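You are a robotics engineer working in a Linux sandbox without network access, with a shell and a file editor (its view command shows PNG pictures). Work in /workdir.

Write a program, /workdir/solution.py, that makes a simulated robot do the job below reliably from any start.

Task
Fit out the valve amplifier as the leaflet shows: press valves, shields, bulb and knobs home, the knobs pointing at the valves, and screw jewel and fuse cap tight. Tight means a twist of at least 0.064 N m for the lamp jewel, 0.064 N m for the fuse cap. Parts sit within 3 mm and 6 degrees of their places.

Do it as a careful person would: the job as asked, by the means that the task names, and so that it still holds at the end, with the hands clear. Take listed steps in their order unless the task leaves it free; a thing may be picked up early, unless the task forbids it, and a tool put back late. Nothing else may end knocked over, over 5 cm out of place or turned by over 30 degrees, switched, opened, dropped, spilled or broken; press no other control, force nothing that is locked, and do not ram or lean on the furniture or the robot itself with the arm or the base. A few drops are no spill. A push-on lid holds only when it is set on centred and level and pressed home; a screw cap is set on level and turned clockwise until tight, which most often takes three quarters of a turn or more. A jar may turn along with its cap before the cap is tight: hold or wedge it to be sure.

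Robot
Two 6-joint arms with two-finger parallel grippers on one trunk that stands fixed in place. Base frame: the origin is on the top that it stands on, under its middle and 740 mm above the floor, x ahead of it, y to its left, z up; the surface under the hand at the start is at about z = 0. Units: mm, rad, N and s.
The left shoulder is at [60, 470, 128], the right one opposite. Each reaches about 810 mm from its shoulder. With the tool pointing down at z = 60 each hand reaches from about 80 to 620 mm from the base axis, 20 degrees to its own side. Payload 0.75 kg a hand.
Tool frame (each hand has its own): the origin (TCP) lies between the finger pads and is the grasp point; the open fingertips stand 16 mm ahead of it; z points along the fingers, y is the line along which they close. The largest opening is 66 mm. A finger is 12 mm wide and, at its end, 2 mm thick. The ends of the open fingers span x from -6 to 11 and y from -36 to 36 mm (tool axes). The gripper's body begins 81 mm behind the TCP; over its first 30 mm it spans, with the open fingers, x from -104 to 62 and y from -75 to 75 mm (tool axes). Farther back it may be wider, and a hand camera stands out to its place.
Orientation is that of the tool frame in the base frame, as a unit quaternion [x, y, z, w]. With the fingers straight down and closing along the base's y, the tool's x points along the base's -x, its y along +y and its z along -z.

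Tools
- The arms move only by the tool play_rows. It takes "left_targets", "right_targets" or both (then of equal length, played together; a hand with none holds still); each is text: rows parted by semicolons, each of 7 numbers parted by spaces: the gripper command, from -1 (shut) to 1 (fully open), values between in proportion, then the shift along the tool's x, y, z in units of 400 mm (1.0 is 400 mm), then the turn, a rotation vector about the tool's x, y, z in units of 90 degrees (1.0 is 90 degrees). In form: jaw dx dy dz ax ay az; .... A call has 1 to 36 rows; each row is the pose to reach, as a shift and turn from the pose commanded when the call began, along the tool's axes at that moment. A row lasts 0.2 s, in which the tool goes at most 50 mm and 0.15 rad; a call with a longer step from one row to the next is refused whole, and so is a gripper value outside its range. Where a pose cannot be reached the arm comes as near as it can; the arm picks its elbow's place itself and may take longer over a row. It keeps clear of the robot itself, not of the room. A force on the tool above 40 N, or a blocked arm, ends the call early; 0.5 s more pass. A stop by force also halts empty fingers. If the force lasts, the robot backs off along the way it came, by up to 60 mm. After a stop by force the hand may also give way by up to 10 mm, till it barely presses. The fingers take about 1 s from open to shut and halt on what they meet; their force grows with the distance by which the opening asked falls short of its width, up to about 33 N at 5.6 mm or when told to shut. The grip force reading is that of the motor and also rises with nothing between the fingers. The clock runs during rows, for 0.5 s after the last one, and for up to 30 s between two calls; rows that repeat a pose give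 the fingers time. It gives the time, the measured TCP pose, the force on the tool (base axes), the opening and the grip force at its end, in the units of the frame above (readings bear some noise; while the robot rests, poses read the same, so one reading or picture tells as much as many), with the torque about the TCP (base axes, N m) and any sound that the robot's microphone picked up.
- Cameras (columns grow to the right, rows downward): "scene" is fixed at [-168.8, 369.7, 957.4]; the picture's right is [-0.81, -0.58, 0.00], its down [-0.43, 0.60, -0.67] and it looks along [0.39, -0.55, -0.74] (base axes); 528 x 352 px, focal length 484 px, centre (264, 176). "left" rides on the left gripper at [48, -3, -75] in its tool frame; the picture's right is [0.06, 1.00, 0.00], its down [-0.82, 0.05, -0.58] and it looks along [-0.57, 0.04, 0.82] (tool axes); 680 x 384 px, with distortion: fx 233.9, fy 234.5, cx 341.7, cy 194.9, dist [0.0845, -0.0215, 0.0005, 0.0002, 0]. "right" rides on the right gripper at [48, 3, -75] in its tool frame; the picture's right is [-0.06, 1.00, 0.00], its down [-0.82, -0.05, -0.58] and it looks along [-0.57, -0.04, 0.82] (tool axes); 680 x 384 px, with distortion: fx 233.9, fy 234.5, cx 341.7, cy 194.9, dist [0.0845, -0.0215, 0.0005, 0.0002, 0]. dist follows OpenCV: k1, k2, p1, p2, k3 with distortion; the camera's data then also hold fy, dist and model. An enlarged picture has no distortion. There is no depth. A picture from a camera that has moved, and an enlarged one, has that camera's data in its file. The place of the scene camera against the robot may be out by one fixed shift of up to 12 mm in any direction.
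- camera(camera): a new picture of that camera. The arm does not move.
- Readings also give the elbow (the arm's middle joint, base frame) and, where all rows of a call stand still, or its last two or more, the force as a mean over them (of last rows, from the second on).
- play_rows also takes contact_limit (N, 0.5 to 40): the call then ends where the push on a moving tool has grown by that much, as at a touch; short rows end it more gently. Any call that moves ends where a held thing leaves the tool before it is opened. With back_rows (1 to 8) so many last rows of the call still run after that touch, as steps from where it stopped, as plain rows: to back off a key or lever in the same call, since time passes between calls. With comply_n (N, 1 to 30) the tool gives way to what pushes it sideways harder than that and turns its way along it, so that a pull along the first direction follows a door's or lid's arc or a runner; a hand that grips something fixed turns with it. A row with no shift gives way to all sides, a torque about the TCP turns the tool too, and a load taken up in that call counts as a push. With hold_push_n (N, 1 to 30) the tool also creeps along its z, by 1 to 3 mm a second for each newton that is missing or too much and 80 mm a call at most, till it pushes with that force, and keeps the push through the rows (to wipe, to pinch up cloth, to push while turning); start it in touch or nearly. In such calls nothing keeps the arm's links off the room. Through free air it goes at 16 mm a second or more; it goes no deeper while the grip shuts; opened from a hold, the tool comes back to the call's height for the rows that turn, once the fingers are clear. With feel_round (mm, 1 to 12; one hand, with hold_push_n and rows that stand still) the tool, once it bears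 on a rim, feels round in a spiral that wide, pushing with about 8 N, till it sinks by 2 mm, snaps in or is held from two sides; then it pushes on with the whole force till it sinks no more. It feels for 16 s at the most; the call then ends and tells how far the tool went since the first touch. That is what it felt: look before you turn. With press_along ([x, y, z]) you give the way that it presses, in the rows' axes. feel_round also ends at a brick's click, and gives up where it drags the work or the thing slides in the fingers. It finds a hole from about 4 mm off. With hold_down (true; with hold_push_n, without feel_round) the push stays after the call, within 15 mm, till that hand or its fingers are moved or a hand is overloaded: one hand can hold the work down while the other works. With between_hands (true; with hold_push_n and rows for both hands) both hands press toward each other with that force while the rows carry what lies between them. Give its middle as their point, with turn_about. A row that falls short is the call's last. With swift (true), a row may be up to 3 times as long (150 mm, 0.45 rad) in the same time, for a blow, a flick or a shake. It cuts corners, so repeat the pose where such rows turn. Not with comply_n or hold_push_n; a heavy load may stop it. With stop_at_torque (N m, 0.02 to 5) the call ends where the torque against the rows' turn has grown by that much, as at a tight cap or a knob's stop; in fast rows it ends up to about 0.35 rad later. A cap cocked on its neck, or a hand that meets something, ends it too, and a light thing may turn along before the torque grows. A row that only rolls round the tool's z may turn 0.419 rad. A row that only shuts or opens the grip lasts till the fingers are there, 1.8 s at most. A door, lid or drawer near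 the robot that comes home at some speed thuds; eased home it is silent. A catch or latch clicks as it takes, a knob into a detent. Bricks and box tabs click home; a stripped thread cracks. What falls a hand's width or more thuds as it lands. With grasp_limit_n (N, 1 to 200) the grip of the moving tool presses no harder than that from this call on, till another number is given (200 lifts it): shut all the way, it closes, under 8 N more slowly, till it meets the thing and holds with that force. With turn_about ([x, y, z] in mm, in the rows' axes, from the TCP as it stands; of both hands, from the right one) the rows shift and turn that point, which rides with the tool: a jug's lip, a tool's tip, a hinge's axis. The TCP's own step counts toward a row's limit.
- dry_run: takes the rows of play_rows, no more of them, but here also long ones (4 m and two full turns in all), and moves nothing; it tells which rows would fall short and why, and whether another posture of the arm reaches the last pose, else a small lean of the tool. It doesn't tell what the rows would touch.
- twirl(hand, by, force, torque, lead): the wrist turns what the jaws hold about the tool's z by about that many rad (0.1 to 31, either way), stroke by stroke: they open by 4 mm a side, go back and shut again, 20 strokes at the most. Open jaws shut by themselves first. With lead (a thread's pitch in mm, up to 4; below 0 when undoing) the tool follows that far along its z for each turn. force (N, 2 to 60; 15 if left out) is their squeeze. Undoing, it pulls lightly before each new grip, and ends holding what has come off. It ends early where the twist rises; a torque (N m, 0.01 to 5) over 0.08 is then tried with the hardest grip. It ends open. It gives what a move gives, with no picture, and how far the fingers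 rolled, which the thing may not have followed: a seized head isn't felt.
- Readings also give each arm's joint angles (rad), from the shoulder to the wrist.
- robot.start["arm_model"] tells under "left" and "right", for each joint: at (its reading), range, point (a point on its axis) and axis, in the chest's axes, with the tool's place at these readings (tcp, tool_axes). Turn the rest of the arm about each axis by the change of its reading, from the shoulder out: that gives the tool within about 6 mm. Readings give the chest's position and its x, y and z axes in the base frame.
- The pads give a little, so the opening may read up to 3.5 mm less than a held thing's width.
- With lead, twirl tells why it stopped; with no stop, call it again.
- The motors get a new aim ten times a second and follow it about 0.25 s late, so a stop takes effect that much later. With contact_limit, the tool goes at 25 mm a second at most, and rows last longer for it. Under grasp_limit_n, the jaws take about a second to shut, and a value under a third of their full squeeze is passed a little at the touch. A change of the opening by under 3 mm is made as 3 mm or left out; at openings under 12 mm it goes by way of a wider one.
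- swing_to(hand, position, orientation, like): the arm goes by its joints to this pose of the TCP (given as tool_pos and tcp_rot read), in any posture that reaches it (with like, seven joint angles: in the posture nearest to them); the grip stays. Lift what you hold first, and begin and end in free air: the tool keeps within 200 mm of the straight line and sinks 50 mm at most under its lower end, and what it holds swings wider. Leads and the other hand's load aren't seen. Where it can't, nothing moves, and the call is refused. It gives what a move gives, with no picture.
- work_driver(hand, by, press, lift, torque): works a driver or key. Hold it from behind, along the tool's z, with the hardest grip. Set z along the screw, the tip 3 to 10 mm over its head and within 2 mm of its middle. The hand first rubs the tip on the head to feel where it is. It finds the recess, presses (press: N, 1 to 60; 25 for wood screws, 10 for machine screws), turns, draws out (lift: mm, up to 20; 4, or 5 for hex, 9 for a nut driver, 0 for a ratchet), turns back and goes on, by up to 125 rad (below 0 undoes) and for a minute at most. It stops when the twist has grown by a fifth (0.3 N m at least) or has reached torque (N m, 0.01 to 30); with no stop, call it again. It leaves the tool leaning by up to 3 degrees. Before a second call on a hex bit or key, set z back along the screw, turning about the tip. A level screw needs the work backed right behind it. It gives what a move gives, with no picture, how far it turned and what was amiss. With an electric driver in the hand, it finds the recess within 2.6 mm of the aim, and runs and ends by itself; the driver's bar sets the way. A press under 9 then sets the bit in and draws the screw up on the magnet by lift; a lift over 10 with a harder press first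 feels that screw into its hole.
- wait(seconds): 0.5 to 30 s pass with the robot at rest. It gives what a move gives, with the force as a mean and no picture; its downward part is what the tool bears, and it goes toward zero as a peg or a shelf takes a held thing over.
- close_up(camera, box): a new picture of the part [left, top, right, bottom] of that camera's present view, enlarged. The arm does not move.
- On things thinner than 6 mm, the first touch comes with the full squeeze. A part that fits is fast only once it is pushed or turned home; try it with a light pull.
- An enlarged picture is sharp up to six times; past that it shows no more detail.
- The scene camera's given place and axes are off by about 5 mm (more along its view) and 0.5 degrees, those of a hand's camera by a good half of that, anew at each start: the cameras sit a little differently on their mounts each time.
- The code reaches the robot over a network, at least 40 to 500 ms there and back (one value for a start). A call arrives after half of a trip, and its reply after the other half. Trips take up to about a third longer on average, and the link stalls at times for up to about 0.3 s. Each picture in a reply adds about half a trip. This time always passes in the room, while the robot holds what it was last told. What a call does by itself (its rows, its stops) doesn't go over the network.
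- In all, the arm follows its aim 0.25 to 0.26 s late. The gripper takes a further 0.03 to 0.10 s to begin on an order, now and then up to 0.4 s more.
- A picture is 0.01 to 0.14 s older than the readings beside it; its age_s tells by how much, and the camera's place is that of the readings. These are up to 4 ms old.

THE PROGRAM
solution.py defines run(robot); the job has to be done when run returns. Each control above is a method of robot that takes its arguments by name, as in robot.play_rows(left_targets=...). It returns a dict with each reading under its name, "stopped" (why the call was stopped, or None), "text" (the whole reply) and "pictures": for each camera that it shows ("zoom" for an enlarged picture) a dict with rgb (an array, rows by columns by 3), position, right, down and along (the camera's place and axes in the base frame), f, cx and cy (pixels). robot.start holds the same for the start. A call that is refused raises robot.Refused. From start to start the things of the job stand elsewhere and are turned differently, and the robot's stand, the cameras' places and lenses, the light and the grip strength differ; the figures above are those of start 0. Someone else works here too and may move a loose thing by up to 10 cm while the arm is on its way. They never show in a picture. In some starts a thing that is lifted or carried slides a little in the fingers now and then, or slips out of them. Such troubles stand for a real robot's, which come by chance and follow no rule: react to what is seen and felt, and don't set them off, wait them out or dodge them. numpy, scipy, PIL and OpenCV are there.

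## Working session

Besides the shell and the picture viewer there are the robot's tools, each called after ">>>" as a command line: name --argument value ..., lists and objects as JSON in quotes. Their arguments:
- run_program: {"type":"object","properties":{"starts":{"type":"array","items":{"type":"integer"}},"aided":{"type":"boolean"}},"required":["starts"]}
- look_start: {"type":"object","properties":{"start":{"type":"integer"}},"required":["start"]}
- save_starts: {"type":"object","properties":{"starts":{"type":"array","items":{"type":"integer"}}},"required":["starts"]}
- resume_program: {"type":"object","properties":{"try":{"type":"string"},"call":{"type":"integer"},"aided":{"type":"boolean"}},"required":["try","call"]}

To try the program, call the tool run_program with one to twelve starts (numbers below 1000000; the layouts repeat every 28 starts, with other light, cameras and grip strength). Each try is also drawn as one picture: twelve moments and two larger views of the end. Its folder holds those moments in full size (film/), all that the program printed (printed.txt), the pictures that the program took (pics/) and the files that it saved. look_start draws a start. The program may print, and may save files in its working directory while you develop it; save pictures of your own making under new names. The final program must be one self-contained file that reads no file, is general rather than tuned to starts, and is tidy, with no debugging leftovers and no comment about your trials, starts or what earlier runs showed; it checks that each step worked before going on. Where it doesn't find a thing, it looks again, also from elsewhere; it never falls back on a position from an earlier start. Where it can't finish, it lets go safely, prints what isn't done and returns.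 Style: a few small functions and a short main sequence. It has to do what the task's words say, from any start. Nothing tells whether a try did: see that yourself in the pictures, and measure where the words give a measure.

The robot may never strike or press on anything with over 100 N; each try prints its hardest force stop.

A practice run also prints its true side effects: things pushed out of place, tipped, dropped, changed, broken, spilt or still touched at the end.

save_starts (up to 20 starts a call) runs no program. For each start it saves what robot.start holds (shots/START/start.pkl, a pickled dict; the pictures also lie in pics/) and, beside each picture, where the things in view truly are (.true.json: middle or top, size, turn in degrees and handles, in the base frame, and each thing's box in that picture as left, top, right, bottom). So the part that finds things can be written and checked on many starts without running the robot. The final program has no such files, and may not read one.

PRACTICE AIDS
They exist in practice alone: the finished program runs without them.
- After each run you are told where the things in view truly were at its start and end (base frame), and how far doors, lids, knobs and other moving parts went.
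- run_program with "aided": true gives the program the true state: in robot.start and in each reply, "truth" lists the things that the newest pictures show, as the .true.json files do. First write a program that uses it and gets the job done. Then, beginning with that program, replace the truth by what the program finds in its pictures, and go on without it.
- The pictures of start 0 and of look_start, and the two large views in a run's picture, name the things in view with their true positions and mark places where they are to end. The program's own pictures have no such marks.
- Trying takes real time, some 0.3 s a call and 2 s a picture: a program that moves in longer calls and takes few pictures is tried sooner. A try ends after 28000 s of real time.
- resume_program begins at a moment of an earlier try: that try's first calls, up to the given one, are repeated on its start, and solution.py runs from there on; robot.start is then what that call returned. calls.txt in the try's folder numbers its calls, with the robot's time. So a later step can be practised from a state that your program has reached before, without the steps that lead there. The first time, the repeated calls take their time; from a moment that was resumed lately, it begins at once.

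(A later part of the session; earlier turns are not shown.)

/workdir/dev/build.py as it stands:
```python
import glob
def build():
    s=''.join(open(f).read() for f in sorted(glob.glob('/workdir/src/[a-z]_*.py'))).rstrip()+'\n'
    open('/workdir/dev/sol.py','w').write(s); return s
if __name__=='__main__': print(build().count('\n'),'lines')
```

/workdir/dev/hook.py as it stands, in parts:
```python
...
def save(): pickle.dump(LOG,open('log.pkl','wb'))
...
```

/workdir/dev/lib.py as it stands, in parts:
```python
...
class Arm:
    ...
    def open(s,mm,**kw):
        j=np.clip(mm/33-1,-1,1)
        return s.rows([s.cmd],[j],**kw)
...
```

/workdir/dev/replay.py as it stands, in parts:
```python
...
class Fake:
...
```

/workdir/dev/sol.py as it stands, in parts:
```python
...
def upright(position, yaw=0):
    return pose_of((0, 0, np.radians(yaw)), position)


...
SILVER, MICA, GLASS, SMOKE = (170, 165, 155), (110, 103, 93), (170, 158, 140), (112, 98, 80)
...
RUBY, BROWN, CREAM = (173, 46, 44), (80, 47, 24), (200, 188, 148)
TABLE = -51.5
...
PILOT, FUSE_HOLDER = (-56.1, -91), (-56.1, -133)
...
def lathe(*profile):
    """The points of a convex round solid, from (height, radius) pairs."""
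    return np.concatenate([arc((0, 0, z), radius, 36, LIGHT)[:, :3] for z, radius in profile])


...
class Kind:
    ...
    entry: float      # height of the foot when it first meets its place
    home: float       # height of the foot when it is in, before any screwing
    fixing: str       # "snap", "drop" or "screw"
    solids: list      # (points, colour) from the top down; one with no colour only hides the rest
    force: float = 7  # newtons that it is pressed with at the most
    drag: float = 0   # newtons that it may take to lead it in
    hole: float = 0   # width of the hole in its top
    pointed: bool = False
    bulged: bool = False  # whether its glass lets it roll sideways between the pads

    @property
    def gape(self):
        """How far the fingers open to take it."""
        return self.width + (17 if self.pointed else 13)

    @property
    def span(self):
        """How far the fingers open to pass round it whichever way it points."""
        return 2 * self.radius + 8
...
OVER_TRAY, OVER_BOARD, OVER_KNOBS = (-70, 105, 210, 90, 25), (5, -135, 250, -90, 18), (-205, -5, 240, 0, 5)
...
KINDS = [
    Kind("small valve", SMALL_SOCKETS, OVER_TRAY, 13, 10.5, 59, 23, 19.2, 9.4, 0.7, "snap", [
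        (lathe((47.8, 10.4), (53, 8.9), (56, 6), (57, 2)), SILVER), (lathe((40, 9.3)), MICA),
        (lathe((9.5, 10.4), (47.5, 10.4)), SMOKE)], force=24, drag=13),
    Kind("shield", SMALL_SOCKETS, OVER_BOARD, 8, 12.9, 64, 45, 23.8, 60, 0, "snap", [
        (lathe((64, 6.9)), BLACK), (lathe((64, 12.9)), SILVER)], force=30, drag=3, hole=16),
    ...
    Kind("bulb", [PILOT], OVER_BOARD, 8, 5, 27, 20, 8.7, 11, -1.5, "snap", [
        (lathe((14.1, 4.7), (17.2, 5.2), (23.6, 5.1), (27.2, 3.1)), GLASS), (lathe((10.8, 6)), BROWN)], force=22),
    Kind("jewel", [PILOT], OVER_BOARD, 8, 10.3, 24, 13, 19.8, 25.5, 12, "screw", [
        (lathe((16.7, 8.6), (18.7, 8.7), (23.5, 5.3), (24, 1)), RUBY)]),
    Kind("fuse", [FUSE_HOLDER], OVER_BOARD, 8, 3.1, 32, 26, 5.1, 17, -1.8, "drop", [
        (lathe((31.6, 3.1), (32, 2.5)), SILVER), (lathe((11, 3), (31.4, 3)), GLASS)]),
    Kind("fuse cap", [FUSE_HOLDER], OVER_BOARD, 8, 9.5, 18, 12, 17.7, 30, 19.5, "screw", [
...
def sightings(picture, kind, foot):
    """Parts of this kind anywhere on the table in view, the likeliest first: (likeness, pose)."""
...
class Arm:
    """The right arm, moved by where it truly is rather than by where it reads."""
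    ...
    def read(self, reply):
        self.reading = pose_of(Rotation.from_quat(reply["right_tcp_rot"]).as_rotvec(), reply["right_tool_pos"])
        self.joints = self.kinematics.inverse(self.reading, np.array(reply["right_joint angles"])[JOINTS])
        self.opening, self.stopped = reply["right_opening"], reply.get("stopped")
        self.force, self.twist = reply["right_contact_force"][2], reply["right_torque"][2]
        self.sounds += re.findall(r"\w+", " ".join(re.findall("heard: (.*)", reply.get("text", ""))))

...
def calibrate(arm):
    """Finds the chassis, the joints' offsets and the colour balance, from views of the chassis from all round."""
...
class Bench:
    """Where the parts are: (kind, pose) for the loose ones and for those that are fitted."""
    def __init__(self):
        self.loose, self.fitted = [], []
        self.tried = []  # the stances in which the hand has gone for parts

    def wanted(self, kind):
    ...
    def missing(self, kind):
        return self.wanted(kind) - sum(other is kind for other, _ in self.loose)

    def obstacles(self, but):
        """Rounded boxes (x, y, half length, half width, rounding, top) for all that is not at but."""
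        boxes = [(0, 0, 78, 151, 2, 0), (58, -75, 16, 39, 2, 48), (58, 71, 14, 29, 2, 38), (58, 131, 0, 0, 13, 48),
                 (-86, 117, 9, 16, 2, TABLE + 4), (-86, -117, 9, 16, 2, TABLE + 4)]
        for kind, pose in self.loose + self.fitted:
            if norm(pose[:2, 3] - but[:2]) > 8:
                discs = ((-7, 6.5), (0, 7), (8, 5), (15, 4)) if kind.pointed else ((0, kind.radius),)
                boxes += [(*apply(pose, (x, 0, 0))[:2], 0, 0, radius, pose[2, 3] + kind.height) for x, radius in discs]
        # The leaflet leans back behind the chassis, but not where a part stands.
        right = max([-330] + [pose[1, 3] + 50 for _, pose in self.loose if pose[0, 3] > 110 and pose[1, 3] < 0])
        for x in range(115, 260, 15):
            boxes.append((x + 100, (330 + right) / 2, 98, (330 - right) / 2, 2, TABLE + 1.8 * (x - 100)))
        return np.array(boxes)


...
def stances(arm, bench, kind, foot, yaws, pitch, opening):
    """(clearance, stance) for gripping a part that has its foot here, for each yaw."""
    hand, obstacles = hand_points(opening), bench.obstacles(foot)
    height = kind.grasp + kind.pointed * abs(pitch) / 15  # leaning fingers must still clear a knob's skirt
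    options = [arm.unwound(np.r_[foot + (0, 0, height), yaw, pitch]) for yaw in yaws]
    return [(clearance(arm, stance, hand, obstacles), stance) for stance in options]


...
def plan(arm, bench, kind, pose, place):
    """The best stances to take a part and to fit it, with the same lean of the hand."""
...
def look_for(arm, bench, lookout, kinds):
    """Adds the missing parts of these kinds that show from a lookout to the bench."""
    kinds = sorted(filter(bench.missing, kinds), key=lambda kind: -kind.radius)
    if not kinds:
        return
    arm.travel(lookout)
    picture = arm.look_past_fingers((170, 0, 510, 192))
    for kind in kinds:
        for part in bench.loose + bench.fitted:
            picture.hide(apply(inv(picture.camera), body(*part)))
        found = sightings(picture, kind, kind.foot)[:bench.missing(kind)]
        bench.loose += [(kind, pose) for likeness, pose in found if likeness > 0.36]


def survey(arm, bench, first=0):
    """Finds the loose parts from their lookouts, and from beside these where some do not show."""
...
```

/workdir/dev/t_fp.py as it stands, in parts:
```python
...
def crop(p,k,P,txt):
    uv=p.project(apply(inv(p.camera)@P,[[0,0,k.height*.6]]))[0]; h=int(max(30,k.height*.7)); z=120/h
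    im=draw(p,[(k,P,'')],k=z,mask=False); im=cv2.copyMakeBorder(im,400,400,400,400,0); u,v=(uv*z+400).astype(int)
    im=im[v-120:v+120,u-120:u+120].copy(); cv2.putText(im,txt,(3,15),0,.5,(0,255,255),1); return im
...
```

View /tmp/stands.png

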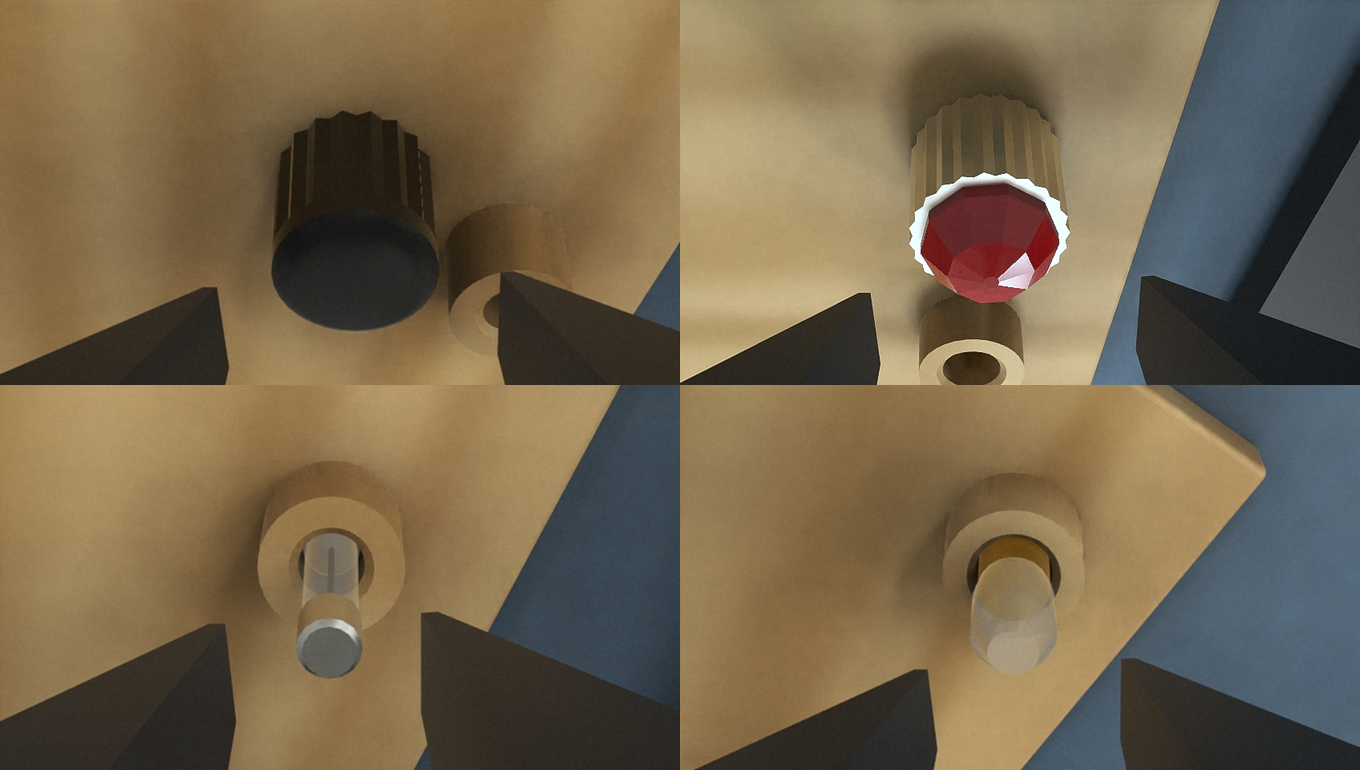

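```bash
cd /workdir && python - <<'E'
import re
def sub(path, old, new):
    s=open(path).read(); assert s.count(old)==1,(path,old,s.count(old)); open(path,'w').write(s.replace(old,new))
sub('src/b_models.py','''    bulged: bool = False  # whether its glass lets it roll sideways between the pads
''','''    bulged: bool = False  # whether its glass lets it roll sideways between the pads
    propped: bool = False  # whether it comes in a wooden stand, which stays behind
''')
sub('src/b_models.py','''GLASS), (lathe((10.8, 6)), BROWN)], force=22),''','''GLASS), (lathe((10.8, 6)), BROWN)],
        force=22, propped=True),''')
sub('src/b_models.py','''(lathe((11, 3), (31.4, 3)), GLASS)]),''','''(lathe((11, 3), (31.4, 3)), GLASS)], propped=True),''')
sub('src/f_plan.py','''        self.tried = []  # the stances in which the hand has gone for parts
''','''        self.stands = []  # where the wooden stands are
        self.tried = []   # the stances in which the hand has gone for parts
''')
sub('src/f_plan.py','''        for kind, pose in self.loose + self.fitted:
            if norm(pose[:2, 3] - but[:2]) > 8:
''','''        boxes += [(*stand, 0, 0, 9, TABLE + 20) for stand in self.stands if norm(stand - but[:2]) > 8]
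        for kind, pose in self.loose + self.fitted:
            if norm(pose[:2, 3] - but[:2]) > 8:
''')
sub('src/g_take.py','''        found = sightings(picture, kind, kind.foot)[:bench.missing(kind)]
        bench.loose += [(kind, pose) for likeness, pose in found if likeness > 0.36]
''','''        likeliest = sightings(picture, kind, kind.foot)[:bench.missing(kind)]
        found = [pose for likeness, pose in likeliest if likeness > 0.36]
        bench.loose += [(kind, pose) for pose in found]
        bench.stands += [pose[:2, 3] for pose in found if kind.propped]
''')
E
python dev/build.py && diff solution.py dev/sol.py; cat dev/t_mover.py | head -70; cat dev/t_6005.py | head -40
```

```text
1190 lines
152a153
>     propped: bool = False  # whether it comes in a wooden stand, which stays behind
199c200,201
<         (lathe((14.1, 4.7), (17.2, 5.2), (23.6, 5.1), (27.2, 3.1)), GLASS), (lathe((10.8, 6)), BROWN)], force=22),
---
>         (lathe((14.1, 4.7), (17.2, 5.2), (23.6, 5.1), (27.2, 3.1)), GLASS), (lathe((10.8, 6)), BROWN)],
>         force=22, propped=True),
203c205
<         (lathe((31.6, 3.1), (32, 2.5)), SILVER), (lathe((11, 3), (31.4, 3)), GLASS)]),
---
>         (lathe((31.6, 3.1), (32, 2.5)), SILVER), (lathe((11, 3), (31.4, 3)), GLASS)], propped=True),
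734c736,737
<         self.tried = []  # the stances in which the hand has gone for parts
---
>         self.stands = []  # where the wooden stands are
>         self.tried = []   # the stances in which the hand has gone for parts
745a749
>         boxes += [(*stand, 0, 0, 9, TABLE + 20) for stand in self.stands if norm(stand - but[:2]) > 8]
852,853c856,859
<         found = sightings(picture, kind, kind.foot)[:bench.missing(kind)]
<         bench.loose += [(kind, pose) for likeness, pose in found if likeness > 0.36]
---
>         likeliest = sightings(picture, kind, kind.foot)[:bench.missing(kind)]
>         found = [pose for likeness, pose in likeliest if likeness > 0.36]
>         bench.loose += [(kind, pose) for pose in found]
>         bench.stands += [pose[:2, 3] for pose in found if kind.propped]
from hook import *
import glob,re
from numpy.linalg import norm
for d in sorted(sum([glob.glob('/workdir/runs/'+a+'*') for a in sys.argv[1:]],[])):
    T=open(d+'/trace.txt').read()
    if 'not where' not in T and 'not found' not in T: continue
    L=load(os.path.basename(d)); seen=[]
    for r in L:
        for t in r['truth'] or []:
            c=np.array(t['centre'])
            if t['name'] in TRUE or 'board' in t['name'] or 'block' in t['name']:
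                if c[2]<58 and not any(n==t['name'] and norm(c-o)<2.5 for n,o in seen):
                    if r['n']>30: print(d[-9:],r['n'],r['tag'],t['name'],c,t['yaw'],t['tilt'],'nearest old',min([(round(norm(c-o)),o.tolist()) for n,o in seen if n==t['name']],default=None))
                    seen.append((t['name'],c))
from replay import *
from sol import *
import sol
np.set_printoptions(precision=1,suppress=True,linewidth=170)
r=Fake('063_start6005'); a=Arm(r)
a.move=lambda *x,**k:None; a.travel=a.move
def grip(o): a.opening=o
a.grip=grip
look=a.look
def lk(box=None):
    p=look(box); a.joints=p.joints; return p
a.look=lk
calibrate(a)
k=KINDS[-1]; b=Bench(); b.fitted=[(q,upright((*p,q.home))) for q in KINDS for p in q.places][:-1]
while True:
    a.opening=27; p=a.look_past_fingers((0,0,1,1)); f=os.path.basename(r.seen[-1]['file'])
    if f[:3]=='806': pose=sightings(p,k,0)[0][1]; print('knob',pose[:3,3],heading(pose[:3,0]),'shoulder',a.shoulder(),norm((pose[:3,3]-a.shoulder())[:2]))
    if f[:3] in('811','828','844','861'):
        (_, room, grasp), (_, room_there, put) = plan(a, b, k, pose, SHAFTS[4])
        cramped = min(room, room_there) < 1
        if cramped: _, room, grasp = any_hold(a, b, k, pose)
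        b.tried.append(grasp)
        tool=tool_pose(grasp,PADS); pts=apply(tool,hand_points(k.span if cramped else k.gape)); d=norm((pts-a.shoulder())[:,:2],axis=1); w=apply(tool,WRIST)-a.shoulder()
        print(f,'stance',a.stance(),'grasp',grasp,'cramped',cramped,'room %.1f to_base %.1f'%(room,d.min()-86),'at z',pts[d.argmin()][2].round(),'wrist',w,'fold %.1f'%(norm(w[:2]*(1,0.63))-120),'joints',a.joints.round(2).tolist())
        print('    joints wanted',a.kinematics.inverse(a.chassis@tool,a.joints).round(2).tolist())
    if f[:3]=='861': break
print(a.kinematics.limits.round(2).tolist())
```

```bash
cd /workdir/dev && cat > t_stand.py <<'E'
from replay import *
from sol import *
np.set_printoptions(precision=1,suppress=True,linewidth=170)
r=Fake('065_start7187'); a=Arm(r)
a.move=lambda *x,**k:None; a.travel=a.move
def grip(o): a.opening=o
a.grip=grip
look=a.look
def lk(box=None):
    p=look(box); a.joints=p.joints; return p
a.look=lk
calibrate(a)
b=Bench(); a.opening=66; survey(a,b)
print([(k.name,p[:2,3].round().tolist()) for k,p in b.loose if k.lookout==OVER_BOARD]); print('stands',b.stands)
stands=b.stands; cap=KINDS[7]
b.loose=[p for p in b.loose if p[0].pointed]; b.fitted=[(q,upright((*p,q.home))) for q in KINDS[:7] for p in q.places]
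for s in stands:
  for d in (18,24):
    out=[]
    for ang in range(0,360,45):
        pose=upright((*(s+d*np.array([np.cos(np.radians(ang)),np.sin(np.radians(ang))])),TABLE+8))
        b.stands=[]; g0=plan(a,b,cap,pose,FUSE_HOLDER)[0][2]
        b.stands=stands; old=stances(a,b,cap,pose[:3,3],[g0[3]],g0[4],cap.gape)[0][0]
        (_,room,g),_=plan(a,b,cap,pose,FUSE_HOLDER)
        out.append('%.0f>%.0f'%(old,room))
    print(s,d,out)
E
timeout 550 python t_stand.py; cd .. ; ls runs | sed 's/.*start//' | sort -n | uniq | tr '\n' ' '
```

```text
0 1 2 3 4 5 6 7 8 9 10 11 12 13 14 17 20 21 22 23 24 25 26 27 28 30 31 32 33 34 36 37 38 39 40 41 42 43 45 46 47 57 60 63 66 72 84 86 1008 1037 1066 1097 1126 1157 1191 2019 2050 2079 2109 2140 2169 2198 2228 2257 2286 2315 2333 3019 3036 3066 3107 3108 3137 3166 3195 3224 3253 3282 3311 4012 4041 4070 4099 4129 4159 4188 4217 4246 4275 4304 4333 5012 5041 5070 5099 5128 5157 5186 5215 5248 5278 5314 5343 6005 6010 6034 6038 6045 6069 6076 6095 6105 6132 6133 7024 7053 7082 7111 7135 7163 7187 7211 7241 7272 7299 Traceback (most recent call last):
  File "/workdir/dev/t_stand.py", line 4, in <module>
    r=Fake('065_start7187'); a=Arm(r)
  File "/workdir/dev/replay.py", line 15, in __init__
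    s.start=pickle.load(open('/workdir/shots/%s/start.pkl'%run.split('start')[1],'rb')); s.it=shots(run); s.seen=[]
                        ~~~~^^^^^^^^^^^^^^^^^^^^^^^^^^^^^^^^^^^^^^^^^^^^^^^^^^^^^^^^^^
FileNotFoundError: [Errno 2] No such file or directory: '/workdir/shots/7187/start.pkl'
```

>>> save_starts --starts '[7187]'

```text
shots/7187: start.pkl, pics/000_scene.true.json, pics/000_right.true.json, pics/000_left.true.json
```

```bash
cd /workdir/dev && timeout 550 python t_stand.py
```

```text
[('shield', [-87.0, -268.0]), ('shield', [-10.0, -290.0]), ('shield', [-164.0, -247.0]), ('jewel', [-102.0, -209.0]), ('fuse cap', [14.0, -240.0]), ('bulb', [-159.0, -192.0]), ('fuse', [-44.0, -224.0])]
stands [array([-159.4, -192.2]), array([ -43.8, -224.5])]
[-159.4 -192.2] 18 ['1>7', '8>8', '2>7', '-8>8', '1>8', '7>7', '-8>9', '-8>7']
[-159.4 -192.2] 24 ['4>8', '8>8', '4>7', '-3>8', '-2>11', '-2>7', '-3>11', '-2>9']
[ -43.8 -224.5] 18 ['7>9', '1>8', '-9>8', '-4>7', '8>8', '1>7', '-8>8', '1>8']
[ -43.8 -224.5] 24 ['10>10', '3>9', '-3>7', '-1>8', '12>12', '2>8', '-2>9', '1>9']
```

```bash
cd /workdir && cp dev/sol.py solution.py && cp solution.py old/solution_066.py && python -m py_compile solution.py && awk 'length>120' solution.py | wc -l
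```

```text
0
```

>>> run_program --starts '[7187,8009,8040,8071,8102,8133,8163,8194,8225,8255,8286,8316]'

```text
start 7187: the program ran to its end; ended at 1109 s after 780 calls; force stops 0; side effects: none; picture: runs/067_start7187/film.png
truly, at the start (base frame, mm): glass fuse middle [335.0, -434.0, 24.0], turned -106.0 degrees; small valve middle [243.0, 9.0, 43.0], turned -87.0 degrees; valve shield middle [214.0, -456.0, 40.0], turned -106.0 degrees; small valve middle [328.0, 13.0, 43.0], turned -87.0 degrees; valve shield middle [292.0, -478.0, 40.0], turned -106.0 degrees; small valve middle [413.0, 18.0, 43.0], turned -87.0 degrees; valve shield middle [369.0, -499.0, 40.0], turned -106.0 degrees; power valve middle [240.0, 63.0, 49.0], turned -87.0 degrees; power valve middle [325.0, 67.0, 49.0], turned -87.0 degrees; rectifier valve middle [410.0, 71.0, 57.0], turned -87.0 degrees; lamp jewel middle [277.0, -418.0, 20.0], turned -106.0 degrees; fuse cap middle [393.0, -450.0, 17.0], turned -106.0 degrees; pointer knob middle [280.0, -172.0, 8.0], turned -97.0 degrees; pointer knob middle [193.0, -162.0, 8.0], turned -142.0 degrees; pointer knob middle [276.0, -276.0, 8.0], turned -70.0 degrees; pointer knob middle [180.0, -216.0, 8.0], turned -73.0 degrees
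truly, at the end (base frame, mm): valve shield middle [378.0, -130.0, 83.0], turned -76.0 degrees; small valve middle [378.0, -130.0, 82.0], turned -108.0 degrees; valve shield middle [378.0, -84.0, 83.0], turned -55.0 degrees; valve shield middle [378.0, -176.0, 83.0], turned -43.0 degrees; power valve middle [378.0, -228.0, 94.0], turned -117.0 degrees; power valve middle [378.0, -280.0, 94.0], turned -107.0 degrees; rectifier valve middle [379.0, -334.0, 102.0], turned -117.0 degrees; lamp jewel middle [322.0, -301.0, 73.0], turned -86.0 degrees; fuse cap middle [322.0, -343.0, 77.0], turned -76.0 degrees; pointer knob middle [325.0, -258.0, 61.0], turned -91.0 degrees; pointer knob middle [325.0, -170.0, 61.0], turned -90.0 degrees; pointer knob middle [325.0, -214.0, 61.0], turned -90.0 degrees; pointer knob middle [325.0, -82.0, 61.0], turned -90.0 degrees; pointer knob middle [325.0, -126.0, 61.0], turned -90.0 degrees; ukulele leaflet middle [617.0, 440.0, 133.0], turned -90.0 degrees; spares board middle [299.0, -452.0, 10.0], turned -106.0 degrees

start 8009: the program ran to its end; ended at 1187 s after 780 calls; force stops 0; side effects: none; picture: runs/067_start8009/film.png
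truly, at the start (base frame, mm): glass fuse middle [356.0, -399.0, 24.0], turned -81.0 degrees; small valve middle [293.0, -27.0, 43.0], turned -87.0 degrees; valve shield middle [256.0, -469.0, 40.0], turned -81.0 degrees; small valve middle [378.0, -22.0, 43.0], turned -87.0 degrees; valve shield middle [335.0, -457.0, 40.0], turned -81.0 degrees; small valve middle [463.0, -17.0, 43.0], turned -87.0 degrees; valve shield middle [414.0, -444.0, 40.0], turned -81.0 degrees; power valve middle [290.0, 27.0, 49.0], turned -87.0 degrees; power valve middle [374.0, 32.0, 49.0], turned -87.0 degrees; rectifier valve middle [459.0, 37.0, 57.0], turned -87.0 degrees; pilot bulb middle [237.0, -417.0, 21.0], turned -81.0 degrees; lamp jewel middle [297.0, -408.0, 20.0], turned -81.0 degrees; fuse cap middle [415.0, -389.0, 17.0], turned -81.0 degrees; pointer knob middle [175.0, -103.0, 8.0], turned -64.0 degrees; pointer knob middle [165.0, -207.0, 8.0], turned -124.0 degrees; pointer knob middle [271.0, -174.0, 8.0], turned -105.0 degrees
truly, at the end (base frame, mm): valve shield middle [378.0, -84.0, 83.0], turned -37.0 degrees; small valve middle [378.0, -130.0, 82.0], turned -117.0 degrees; valve shield middle [378.0, -130.0, 83.0], turned -40.0 degrees; valve shield middle [378.0, -176.0, 83.0], turned -40.0 degrees; power valve middle [378.0, -228.0, 94.0], turned -117.0 degrees; power valve middle [378.0, -280.0, 95.0], turned -97.0 degrees; rectifier valve middle [378.0, -334.0, 102.0], turned -105.0 degrees; lamp jewel middle [322.0, -301.0, 73.0], turned -70.0 degrees; fuse cap middle [322.0, -343.0, 77.0], turned -111.0 degrees; pointer knob middle [325.0, -126.0, 61.0], turned -90.0 degrees; pointer knob middle [325.0, -170.0, 61.0], turned -90.0 degrees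; pointer knob middle [325.0, -258.0, 61.0], turned -90.0 degrees; pointer knob middle [325.0, -82.0, 61.0], turned -90.0 degrees; pointer knob middle [325.0, -214.0, 61.0], turned -90.0 degrees; ukulele leaflet middle [617.0, 440.0, 133.0], turned -90.0 degrees; spares board middle [331.0, -430.0, 10.0], turned -81.0 degrees

start 8040: the program ran to its end; ended at 1112 s after 787 calls; force stops 0; side effects: none; picture: runs/067_start8040/film.png
truly, at the start (base frame, mm): glass fuse middle [354.0, -450.0, 24.0], turned -94.0 degrees; small valve middle [165.0, -3.0, 43.0], turned -93.0 degrees; valve shield middle [240.0, -495.0, 40.0], turned -94.0 degrees; small valve middle [250.0, -8.0, 43.0], turned -93.0 degrees; valve shield middle [320.0, -501.0, 40.0], turned -94.0 degrees; small valve middle [335.0, -12.0, 43.0], turned -93.0 degrees; valve shield middle [400.0, -507.0, 40.0], turned -94.0 degrees; power valve middle [168.0, 51.0, 49.0], turned -93.0 degrees; power valve middle [253.0, 46.0, 49.0], turned -93.0 degrees; rectifier valve middle [338.0, 41.0, 57.0], turned -93.0 degrees; lamp jewel middle [294.0, -445.0, 20.0], turned -94.0 degrees; fuse cap middle [413.0, -454.0, 17.0], turned -94.0 degrees; pointer knob middle [163.0, -102.0, 8.0], turned -45.0 degrees; pointer knob middle [174.0, -181.0, 8.0], turned -147.0 degrees; pointer knob middle [230.0, -204.0, 8.0], turned -64.0 degrees; pointer knob middle [207.0, -259.0, 8.0], turned -6.0 degrees
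truly, at the end (base frame, mm): valve shield middle [378.0, -84.0, 83.0], turned -39.0 degrees; valve shield middle [378.0, -130.0, 83.0], turned -38.0 degrees; valve shield middle [378.0, -176.0, 83.0], turned -39.0 degrees; power valve middle [378.0, -281.0, 95.0], turned -110.0 degrees; power valve middle [378.0, -228.0, 94.0], turned -123.0 degrees; rectifier valve middle [378.0, -335.0, 102.0], turned -114.0 degrees; lamp jewel middle [322.0, -301.0, 73.0], turned -74.0 degrees; fuse cap middle [322.0, -343.0, 77.0], turned -63.0 degrees; pointer knob middle [325.0, -126.0, 61.0], turned -90.0 degrees; pointer knob middle [325.0, -258.0, 61.0], turned -90.0 degrees; pointer knob middle [325.0, -170.0, 61.0], turned -90.0 degrees; pointer knob middle [325.0, -82.0, 61.0], turned -90.0 degrees; pointer knob middle [325.0, -214.0, 61.0], turned -90.0 degrees; ukulele leaflet middle [617.0, 440.0, 133.0], turned -90.0 degrees; brace rest middle [198.0, 447.0, 4.0], turned -90.0 degrees; valve block middle [252.0, 20.0, 10.0], turned -93.0 degrees

start 8071: the program ran to its end; ended at 1188 s after 780 calls; force stops 0; side effects: none; picture: runs/067_start8071/film.png
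truly, at the start (base frame, mm): glass fuse middle [495.0, -413.0, 24.0], turned -79.0 degrees; small valve middle [251.0, 0.0, 43.0], turned -86.0 degrees; valve shield middle [397.0, -487.0, 40.0], turned -79.0 degrees; small valve middle [335.0, 6.0, 43.0], turned -86.0 degrees; valve shield middle [476.0, -472.0, 40.0], turned -79.0 degrees; small valve middle [420.0, 11.0, 43.0], turned -86.0 degrees; valve shield middle [555.0, -457.0, 40.0], turned -79.0 degrees; power valve middle [247.0, 54.0, 49.0], turned -86.0 degrees; power valve middle [332.0, 60.0, 49.0], turned -86.0 degrees; rectifier valve middle [417.0, 65.0, 57.0], turned -86.0 degrees; pilot bulb middle [377.0, -435.0, 21.0], turned -79.0 degrees; lamp jewel middle [436.0, -424.0, 20.0], turned -79.0 degrees; fuse cap middle [554.0, -402.0, 17.0], turned -79.0 degrees; pointer knob middle [200.0, -68.0, 8.0], turned -42.0 degrees; pointer knob middle [284.0, -163.0, 8.0], turned -131.0 degrees; pointer knob middle [211.0, -193.0, 8.0], turned -83.0 degrees
truly, at the end (base frame, mm): valve shield middle [378.0, -176.0, 83.0], turned -38.0 degrees; small valve middle [378.0, -129.0, 82.0], turned -106.0 degrees; valve shield middle [378.0, -84.0, 83.0], turned -40.0 degrees; small valve middle [378.0, -176.0, 82.0], turned -107.0 degrees; valve shield middle [378.0, -130.0, 83.0], turned -39.0 degrees; power valve middle [377.0, -228.0, 95.0], turned -116.0 degrees; power valve middle [378.0, -280.0, 94.0], turned -96.0 degrees; rectifier valve middle [378.0, -334.0, 102.0], turned -117.0 degrees; lamp jewel middle [322.0, -301.0, 73.0], turned -68.0 degrees; fuse cap middle [322.0, -343.0, 77.0], turned -59.0 degrees; pointer knob middle [325.0, -82.0, 61.0], turned -90.0 degrees; pointer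 knob middle [325.0, -258.0, 61.0], turned -90.0 degrees; pointer knob middle [325.0, -126.0, 61.0], turned -90.0 degrees; pointer knob middle [325.0, -214.0, 61.0], turned -90.0 degrees; pointer knob middle [325.0, -170.0, 61.0], turned -90.0 degrees; valve block middle [334.0, 34.0, 10.0], turned -86.0 degrees

start 8102: the program ran to its end; ended at 1230 s after 797 calls; force stops 0; side effects: none; picture: runs/067_start8102/film.png
truly, at the start (base frame, mm): glass fuse middle [361.0, -418.0, 24.0], turned -90.0 degrees; small valve middle [252.0, 12.0, 43.0], turned -101.0 degrees; valve shield middle [251.0, -471.0, 40.0], turned -90.0 degrees; small valve middle [336.0, -4.0, 43.0], turned -101.0 degrees; valve shield middle [331.0, -471.0, 40.0], turned -90.0 degrees; small valve middle [419.0, -21.0, 43.0], turned -101.0 degrees; valve shield middle [411.0, -472.0, 40.0], turned -90.0 degrees; power valve middle [262.0, 65.0, 49.0], turned -101.0 degrees; power valve middle [346.0, 49.0, 49.0], turned -101.0 degrees; rectifier valve middle [429.0, 33.0, 57.0], turned -101.0 degrees; lamp jewel middle [301.0, -417.0, 20.0], turned -90.0 degrees; fuse cap middle [421.0, -418.0, 17.0], turned -90.0 degrees; pointer knob middle [209.0, -95.0, 8.0], turned -52.0 degrees; pointer knob middle [242.0, -148.0, 8.0], turned -154.0 degrees; pointer knob middle [258.0, -200.0, 8.0], turned -67.0 degrees; pointer knob middle [193.0, -193.0, 8.0], turned -13.0 degrees
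truly, at the end (base frame, mm): valve shield middle [378.0, -176.0, 83.0], turned -40.0 degrees; small valve middle [378.0, -130.0, 82.0], turned -112.0 degrees; valve shield middle [378.0, -130.0, 83.0], turned -40.0 degrees; valve shield middle [378.0, -84.0, 83.0], turned -40.0 degrees; power valve middle [379.0, -228.0, 94.0], turned -131.0 degrees; power valve middle [377.0, -280.0, 95.0], turned -120.0 degrees; rectifier valve middle [378.0, -334.0, 102.0], turned -121.0 degrees; lamp jewel middle [322.0, -301.0, 73.0], turned -70.0 degrees; fuse cap middle [322.0, -343.0, 77.0], turned -98.0 degrees; pointer knob middle [325.0, -126.0, 61.0], turned -90.0 degrees; pointer knob middle [325.0, -258.0, 61.0], turned -90.0 degrees; pointer knob middle [325.0, -214.0, 61.0], turned -90.0 degrees; pointer knob middle [325.0, -82.0, 61.0], turned -90.0 degrees; pointer knob middle [325.0, -170.0, 61.0], turned -90.0 degrees; ukulele leaflet middle [617.0, 440.0, 133.0], turned -90.0 degrees; valve block middle [342.0, 24.0, 10.0], turned -101.0 degrees
power valve: the hand does not get down to it

start 8133: the program ran to its end; ended at 1320 s after 767 calls; force stops 0; side effects: none; picture: runs/067_start8133/film.png
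truly, at the start (base frame, mm): glass fuse middle [329.0, -455.0, 24.0], turned -88.0 degrees; small valve middle [261.0, 19.0, 43.0], turned -100.0 degrees; valve shield middle [221.0, -512.0, 40.0], turned -88.0 degrees; small valve middle [345.0, 4.0, 43.0], turned -100.0 degrees; valve shield middle [301.0, -510.0, 40.0], turned -88.0 degrees; small valve middle [429.0, -11.0, 43.0], turned -100.0 degrees; valve shield middle [381.0, -507.0, 40.0], turned -88.0 degrees; power valve middle [271.0, 72.0, 49.0], turned -100.0 degrees; power valve middle [355.0, 57.0, 49.0], turned -100.0 degrees; rectifier valve middle [438.0, 42.0, 57.0], turned -100.0 degrees; lamp jewel middle [269.0, -457.0, 20.0], turned -88.0 degrees; fuse cap middle [389.0, -453.0, 17.0], turned -88.0 degrees; pointer knob middle [279.0, -206.0, 8.0], turned -33.0 degrees; pointer knob middle [239.0, -134.0, 8.0], turned -143.0 degrees; pointer knob middle [220.0, -208.0, 8.0], turned -52.0 degrees; pointer knob middle [186.0, -264.0, 8.0], turned -1.0 degrees
truly, at the end (base frame, mm): valve shield middle [378.0, -176.0, 83.0], turned -41.0 degrees; small valve middle [378.0, -129.0, 82.0], turned -110.0 degrees; valve shield middle [378.0, -84.0, 83.0], turned -39.0 degrees; small valve middle [378.0, -176.0, 82.0], turned -130.0 degrees; valve shield middle [378.0, -130.0, 83.0], turned -40.0 degrees; power valve middle [378.0, -228.0, 94.0], turned -130.0 degrees; power valve middle [378.0, -280.0, 94.0], turned -120.0 degrees; rectifier valve middle [378.0, -334.0, 102.0], turned -120.0 degrees; lamp jewel middle [322.0, -301.0, 73.0], turned -59.0 degrees; fuse cap middle [322.0, -343.0, 77.0], turned -68.0 degrees; pointer knob middle [325.0, -258.0, 61.0], turned -90.0 degrees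; pointer knob middle [325.0, -214.0, 61.0], turned -90.0 degrees; pointer knob middle [325.0, -82.0, 61.0], turned -90.0 degrees; pointer knob middle [325.0, -126.0, 61.0], turned -90.0 degrees; pointer knob middle [325.0, -170.0, 61.0], turned -90.0 degrees; brace rest middle [198.0, 448.0, 4.0], turned -90.0 degrees

start 8163: the program ran to its end; ended at 1080 s after 775 calls; force stops 0; side effects: none; picture: runs/067_start8163/film.png
truly, at the start (base frame, mm): glass fuse middle [372.0, -423.0, 24.0], turned -95.0 degrees; small valve middle [277.0, -26.0, 43.0], turned -77.0 degrees; valve shield middle [258.0, -468.0, 40.0], turned -95.0 degrees; small valve middle [360.0, -8.0, 43.0], turned -77.0 degrees; valve shield middle [338.0, -475.0, 40.0], turned -95.0 degrees; small valve middle [443.0, 11.0, 43.0], turned -77.0 degrees; valve shield middle [417.0, -481.0, 40.0], turned -95.0 degrees; power valve middle [265.0, 26.0, 49.0], turned -77.0 degrees; power valve middle [348.0, 45.0, 49.0], turned -77.0 degrees; rectifier valve middle [431.0, 63.0, 57.0], turned -77.0 degrees; pilot bulb middle [252.0, -413.0, 21.0], turned -95.0 degrees; lamp jewel middle [312.0, -418.0, 20.0], turned -95.0 degrees; fuse cap middle [432.0, -428.0, 17.0], turned -95.0 degrees; pointer knob middle [176.0, -75.0, 8.0], turned -39.0 degrees; pointer knob middle [266.0, -149.0, 8.0], turned -138.0 degrees; pointer knob middle [194.0, -195.0, 8.0], turned -55.0 degrees
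truly, at the end (base frame, mm): valve shield middle [378.0, -84.0, 83.0], turned -43.0 degrees; valve shield middle [378.0, -130.0, 83.0], turned -43.0 degrees; valve shield middle [378.0, -176.0, 83.0], turned -42.0 degrees; power valve middle [378.0, -228.0, 94.0], turned -108.0 degrees; power valve middle [378.0, -280.0, 94.0], turned -85.0 degrees; rectifier valve middle [378.0, -334.0, 102.0], turned -107.0 degrees; lamp jewel middle [322.0, -301.0, 73.0], turned -75.0 degrees; fuse cap middle [322.0, -343.0, 77.0], turned -76.0 degrees; pointer knob middle [325.0, -126.0, 61.0], turned -90.0 degrees; pointer knob middle [325.0, -258.0, 61.0], turned -89.0 degrees; pointer knob middle [325.0, -170.0, 61.0], turned -90.0 degrees; pointer knob middle [325.0, -82.0, 61.0], turned -90.0 degrees; pointer knob middle [325.0, -214.0, 61.0], turned -90.0 degrees; ukulele leaflet middle [617.0, 440.0, 133.0], turned -90.0 degrees; valve block middle [354.0, 20.0, 10.0], turned -77.0 degrees; spares board middle [343.0, -447.0, 10.0], turned -96.0 degrees

start 8194: the program ran to its end; ended at 1215 s after 801 calls; force stops 0; side effects: none; picture: runs/067_start8194/film.png
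truly, at the start (base frame, mm): glass fuse middle [359.0, -441.0, 24.0], turned -57.0 degrees; small valve middle [263.0, 7.0, 43.0], turned -89.0 degrees; valve shield middle [297.0, -547.0, 40.0], turned -57.0 degrees; small valve middle [348.0, 8.0, 43.0], turned -89.0 degrees; valve shield middle [364.0, -503.0, 40.0], turned -57.0 degrees; small valve middle [433.0, 9.0, 43.0], turned -89.0 degrees; valve shield middle [430.0, -459.0, 40.0], turned -57.0 degrees; power valve middle [262.0, 61.0, 49.0], turned -89.0 degrees; power valve middle [347.0, 62.0, 49.0], turned -89.0 degrees; rectifier valve middle [432.0, 63.0, 57.0], turned -89.0 degrees; pilot bulb middle [259.0, -507.0, 21.0], turned -57.0 degrees; lamp jewel middle [309.0, -474.0, 20.0], turned -57.0 degrees; fuse cap middle [409.0, -408.0, 17.0], turned -57.0 degrees; pointer knob middle [150.0, -205.0, 8.0], turned -87.0 degrees; pointer knob middle [282.0, -230.0, 8.0], turned -106.0 degrees; pointer knob middle [214.0, -129.0, 8.0], turned -51.0 degrees
truly, at the end (base frame, mm): valve shield middle [378.0, -130.0, 83.0], turned 13.0 degrees; small valve middle [378.0, -130.0, 82.0], turned -110.0 degrees; valve shield middle [378.0, -176.0, 83.0], turned -1.0 degrees; small valve middle [378.0, -176.0, 82.0], turned -99.0 degrees; valve shield middle [378.0, -84.0, 83.0], turned -4.0 degrees; power valve middle [378.0, -228.0, 94.0], turned -118.0 degrees; power valve middle [379.0, -280.0, 94.0], turned -109.0 degrees; rectifier valve middle [378.0, -334.0, 102.0], turned -119.0 degrees; lamp jewel middle [322.0, -301.0, 73.0], turned -26.0 degrees; fuse cap middle [322.0, -343.0, 77.0], turned -66.0 degrees; pointer knob middle [325.0, -170.0, 61.0], turned -90.0 degrees; pointer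 knob middle [325.0, -258.0, 61.0], turned -90.0 degrees; pointer knob middle [325.0, -82.0, 61.0], turned -90.0 degrees; pointer knob middle [325.0, -126.0, 61.0], turned -90.0 degrees; pointer knob middle [325.0, -214.0, 61.0], turned -90.0 degrees; brace rest middle [198.0, 447.0, 4.0], turned -90.0 degrees

start 8225: the program ran to its end; ended at 1090 s after 772 calls; force stops 0; side effects: none; picture: runs/067_start8225/film.png
truly, at the start (base frame, mm): glass fuse middle [347.0, -440.0, 24.0], turned -65.0 degrees; small valve middle [210.0, -25.0, 43.0], turned -84.0 degrees; valve shield middle [271.0, -536.0, 40.0], turned -65.0 degrees; small valve middle [294.0, -16.0, 43.0], turned -84.0 degrees; valve shield middle [343.0, -502.0, 40.0], turned -65.0 degrees; small valve middle [379.0, -7.0, 43.0], turned -84.0 degrees; valve shield middle [415.0, -467.0, 40.0], turned -65.0 degrees; power valve middle [204.0, 29.0, 49.0], turned -84.0 degrees; power valve middle [289.0, 38.0, 49.0], turned -84.0 degrees; rectifier valve middle [373.0, 47.0, 57.0], turned -84.0 degrees; lamp jewel middle [293.0, -466.0, 20.0], turned -65.0 degrees; fuse cap middle [401.0, -414.0, 17.0], turned -65.0 degrees; pointer knob middle [205.0, -93.0, 8.0], turned -62.0 degrees; pointer knob middle [238.0, -136.0, 8.0], turned -96.0 degrees; pointer knob middle [242.0, -177.0, 8.0], turned -72.0 degrees; pointer knob middle [193.0, -283.0, 8.0], turned -48.0 degrees
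truly, at the end (base frame, mm): valve shield middle [378.0, -130.0, 83.0], turned -4.0 degrees; valve shield middle [378.0, -176.0, 83.0], turned -4.0 degrees; valve shield middle [378.0, -84.0, 83.0], turned -4.0 degrees; power valve middle [378.0, -228.0, 94.0], turned -114.0 degrees; power valve middle [378.0, -280.0, 94.0], turned -94.0 degrees; rectifier valve middle [378.0, -334.0, 102.0], turned -114.0 degrees; lamp jewel middle [322.0, -301.0, 73.0], turned -34.0 degrees; fuse cap middle [322.0, -343.0, 77.0], turned -62.0 degrees; pointer knob middle [325.0, -170.0, 61.0], turned -90.0 degrees; pointer knob middle [325.0, -214.0, 61.0], turned -90.0 degrees; pointer knob middle [325.0, -126.0, 61.0], turned -90.0 degrees; pointer knob middle [325.0, -82.0, 61.0], turned -90.0 degrees; pointer knob middle [325.0, -258.0, 61.0], turned -90.0 degrees; valve block middle [291.0, 12.0, 10.0], turned -84.0 degrees; brace rest middle [198.0, 448.0, 4.0], turned -90.0 degrees; spares board middle [332.0, -478.0, 10.0], turned -65.0 degrees

start 8255: the program ran to its end; ended at 1198 s after 841 calls; force stops 0; side effects: none; picture: runs/067_start8255/film.png
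truly, at the start (base frame, mm): glass fuse middle [321.0, -421.0, 24.0], turned -71.0 degrees; small valve middle [218.0, 12.0, 43.0], turned -102.0 degrees; valve shield middle [235.0, -508.0, 40.0], turned -71.0 degrees; small valve middle [301.0, -6.0, 43.0], turned -102.0 degrees; valve shield middle [310.0, -482.0, 40.0], turned -71.0 degrees; small valve middle [384.0, -24.0, 43.0], turned -102.0 degrees; valve shield middle [386.0, -456.0, 40.0], turned -71.0 degrees; power valve middle [229.0, 65.0, 49.0], turned -102.0 degrees; power valve middle [312.0, 46.0, 49.0], turned -102.0 degrees; rectifier valve middle [395.0, 28.0, 57.0], turned -102.0 degrees; lamp jewel middle [264.0, -441.0, 20.0], turned -71.0 degrees; fuse cap middle [378.0, -402.0, 17.0], turned -71.0 degrees; pointer knob middle [220.0, -86.0, 8.0], turned -71.0 degrees; pointer knob middle [181.0, -134.0, 8.0], turned -109.0 degrees; pointer knob middle [180.0, -200.0, 8.0], turned -71.0 degrees; pointer knob middle [287.0, -187.0, 8.0], turned -23.0 degrees
truly, at the end (base frame, mm): valve shield middle [378.0, -84.0, 83.0], turned -4.0 degrees; small valve middle [378.0, -130.0, 82.0], turned -113.0 degrees; valve shield middle [378.0, -130.0, 83.0], turned -21.0 degrees; small valve middle [378.0, -176.0, 82.0], turned -122.0 degrees; valve shield middle [378.0, -176.0, 83.0], turned -21.0 degrees; power valve middle [379.0, -228.0, 94.0], turned -132.0 degrees; power valve middle [378.0, -280.0, 94.0], turned -112.0 degrees; rectifier valve middle [378.0, -334.0, 102.0], turned -133.0 degrees; lamp jewel middle [322.0, -301.0, 73.0], turned -51.0 degrees; fuse cap middle [322.0, -343.0, 77.0], turned -61.0 degrees; pointer knob middle [325.0, -126.0, 61.0], turned -90.0 degrees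; pointer knob middle [325.0, -214.0, 61.0], turned -90.0 degrees; pointer knob middle [325.0, -82.0, 61.0], turned -90.0 degrees; pointer knob middle [325.0, -258.0, 61.0], turned -90.0 degrees; pointer knob middle [325.0, -170.0, 61.0], turned -90.0 degrees; valve block middle [307.0, 23.0, 10.0], turned -103.0 degrees
knob: it is not square in the fingers

start 8286: the program ran to its end; ended at 1190 s after 781 calls; force stops 0; side effects: none; picture: runs/067_start8286/film.png
truly, at the start (base frame, mm): glass fuse middle [383.0, -414.0, 24.0], turned -82.0 degrees; small valve middle [196.0, -15.0, 43.0], turned -82.0 degrees; valve shield middle [282.0, -482.0, 40.0], turned -82.0 degrees; small valve middle [281.0, -3.0, 43.0], turned -82.0 degrees; valve shield middle [361.0, -471.0, 40.0], turned -82.0 degrees; small valve middle [365.0, 9.0, 43.0], turned -82.0 degrees; valve shield middle [440.0, -460.0, 40.0], turned -82.0 degrees; power valve middle [189.0, 38.0, 49.0], turned -82.0 degrees; power valve middle [273.0, 50.0, 49.0], turned -82.0 degrees; rectifier valve middle [357.0, 63.0, 57.0], turned -82.0 degrees; pilot bulb middle [264.0, -430.0, 21.0], turned -82.0 degrees; lamp jewel middle [324.0, -422.0, 20.0], turned -82.0 degrees; fuse cap middle [443.0, -406.0, 17.0], turned -82.0 degrees; pointer knob middle [152.0, -171.0, 8.0], turned -39.0 degrees; pointer knob middle [202.0, -105.0, 8.0], turned -103.0 degrees; pointer knob middle [272.0, -145.0, 8.0], turned -83.0 degrees
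truly, at the end (base frame, mm): valve shield middle [378.0, -176.0, 83.0], turned -36.0 degrees; small valve middle [378.0, -130.0, 82.0], turned -113.0 degrees; valve shield middle [378.0, -84.0, 83.0], turned -37.0 degrees; valve shield middle [378.0, -130.0, 83.0], turned -37.0 degrees; power valve middle [378.0, -228.0, 94.0], turned -122.0 degrees; power valve middle [377.0, -281.0, 95.0], turned -102.0 degrees; rectifier valve middle [378.0, -335.0, 102.0], turned -112.0 degrees; lamp jewel middle [322.0, -301.0, 73.0], turned -63.0 degrees; fuse cap middle [322.0, -343.0, 77.0], turned -112.0 degrees; pointer knob middle [325.0, -126.0, 61.0], turned -90.0 degrees; pointer knob middle [325.0, -214.0, 61.0], turned -90.0 degrees; pointer knob middle [325.0, -258.0, 61.0], turned -90.0 degrees; pointer knob middle [325.0, -82.0, 61.0], turned -90.0 degrees; pointer knob middle [325.0, -170.0, 61.0], turned -90.0 degrees; ukulele leaflet middle [617.0, 440.0, 133.0], turned -90.0 degrees; valve block middle [276.0, 25.0, 10.0], turned -82.0 degrees

start 8316: the program ran to its end; ended at 1159 s after 787 calls; force stops 0; side effects: none; picture: runs/067_start8316/film.png
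truly, at the start (base frame, mm): glass fuse middle [365.0, -450.0, 24.0], turned -72.0 degrees; small valve middle [212.0, -6.0, 43.0], turned -86.0 degrees; valve shield middle [277.0, -535.0, 40.0], turned -72.0 degrees; small valve middle [297.0, 0.0, 43.0], turned -86.0 degrees; valve shield middle [353.0, -511.0, 40.0], turned -72.0 degrees; small valve middle [382.0, 6.0, 43.0], turned -86.0 degrees; valve shield middle [429.0, -486.0, 40.0], turned -72.0 degrees; power valve middle [209.0, 48.0, 49.0], turned -86.0 degrees; power valve middle [293.0, 54.0, 49.0], turned -86.0 degrees; rectifier valve middle [378.0, 60.0, 57.0], turned -86.0 degrees; pilot bulb middle [251.0, -487.0, 21.0], turned -72.0 degrees; lamp jewel middle [308.0, -469.0, 20.0], turned -72.0 degrees; fuse cap middle [422.0, -431.0, 17.0], turned -72.0 degrees; pointer knob middle [166.0, -122.0, 8.0], turned -55.0 degrees; pointer knob middle [279.0, -182.0, 8.0], turned -154.0 degrees; pointer knob middle [184.0, -200.0, 8.0], turned -115.0 degrees
truly, at the end (base frame, mm): valve shield middle [378.0, -176.0, 83.0], turned -3.0 degrees; valve shield middle [378.0, -84.0, 83.0], turned -6.0 degrees; valve shield middle [378.0, -130.0, 83.0], turned -22.0 degrees; power valve middle [378.0, -228.0, 94.0], turned -115.0 degrees; power valve middle [378.0, -280.0, 94.0], turned -103.0 degrees; rectifier valve middle [377.0, -335.0, 102.0], turned -118.0 degrees; lamp jewel middle [322.0, -301.0, 73.0], turned -41.0 degrees; fuse cap middle [322.0, -343.0, 77.0], turned -62.0 degrees; pointer knob middle [325.0, -126.0, 61.0], turned -90.0 degrees; pointer knob middle [325.0, -258.0, 61.0], turned -89.0 degrees; pointer knob middle [325.0, -214.0, 61.0], turned -90.0 degrees; pointer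 knob middle [325.0, -82.0, 61.0], turned -90.0 degrees; pointer knob middle [325.0, -170.0, 61.0], turned -90.0 degrees; valve block middle [296.0, 28.0, 10.0], turned -86.0 degrees; amplifier leaflet middle [595.0, -223.0, 133.0], turned -89.0 degrees; spares board middle [345.0, -485.0, 10.0], turned -72.0 degrees
knob: it is not where it was seen
```

```bash
cd /workdir && for s in 8102 8255 8316; do echo == $s; ls runs/067_start$s/pics | grep zoom.png | sed 's/_zoom.png//' | tr '\n' ' '; echo; done; python - <<'E'
from PIL import Image, ImageDraw
import glob
ss=[7187, 8009, 8040, 8071, 8102, 8133, 8163, 8194, 8225, 8255, 8286, 8316]
W,H=510,340
im=Image.new('RGB',(W*3,H*4))
for i,s in enumerate(ss):
    f=sorted(glob.glob(f'runs/067_start{s}/film/*.png'))[-1]
    p=Image.open(f).convert('RGB'); w,h=p.size
    p=p.crop((int(w*.3),int(h*.15),int(w*.95),int(h*.8))).resize((W,H),Image.LANCZOS)
    ImageDraw.Draw(p).text((5,5),str(s),fill=(255,255,0)); im.paste(p,((i%3)*W,(i//3)*H))
im.save('/tmp/ends.png')
E
```

```text
== 8102
032 035 038 041 047 079 085 114 120 146 152 193 199 232 238 276 281 291 294 297 299 304 336 341 371 377 388 412 417 447 452 533 538 571 576 657 662 674 690 693 698 709 725 728 733 744 759 762 768 779 792 805 808 813 824 838 850 
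== 8255
032 035 038 041 047 074 080 109 115 144 150 190 195 238 244 288 294 322 328 356 362 373 398 404 434 439 524 529 564 569 651 656 667 680 692 696 701 712 728 731 737 748 762 773 776 782 793 808 811 816 851 853 858 870 883 895 
== 8316
031 034 037 040 046 074 080 106 112 139 144 185 190 229 234 279 285 314 320 348 353 365 389 394 424 429 513 518 553 558 640 645 652 654 659 671 686 689 694 705 721 724 729 740 756 760 765 776 791 803 807 812 823 839 
```

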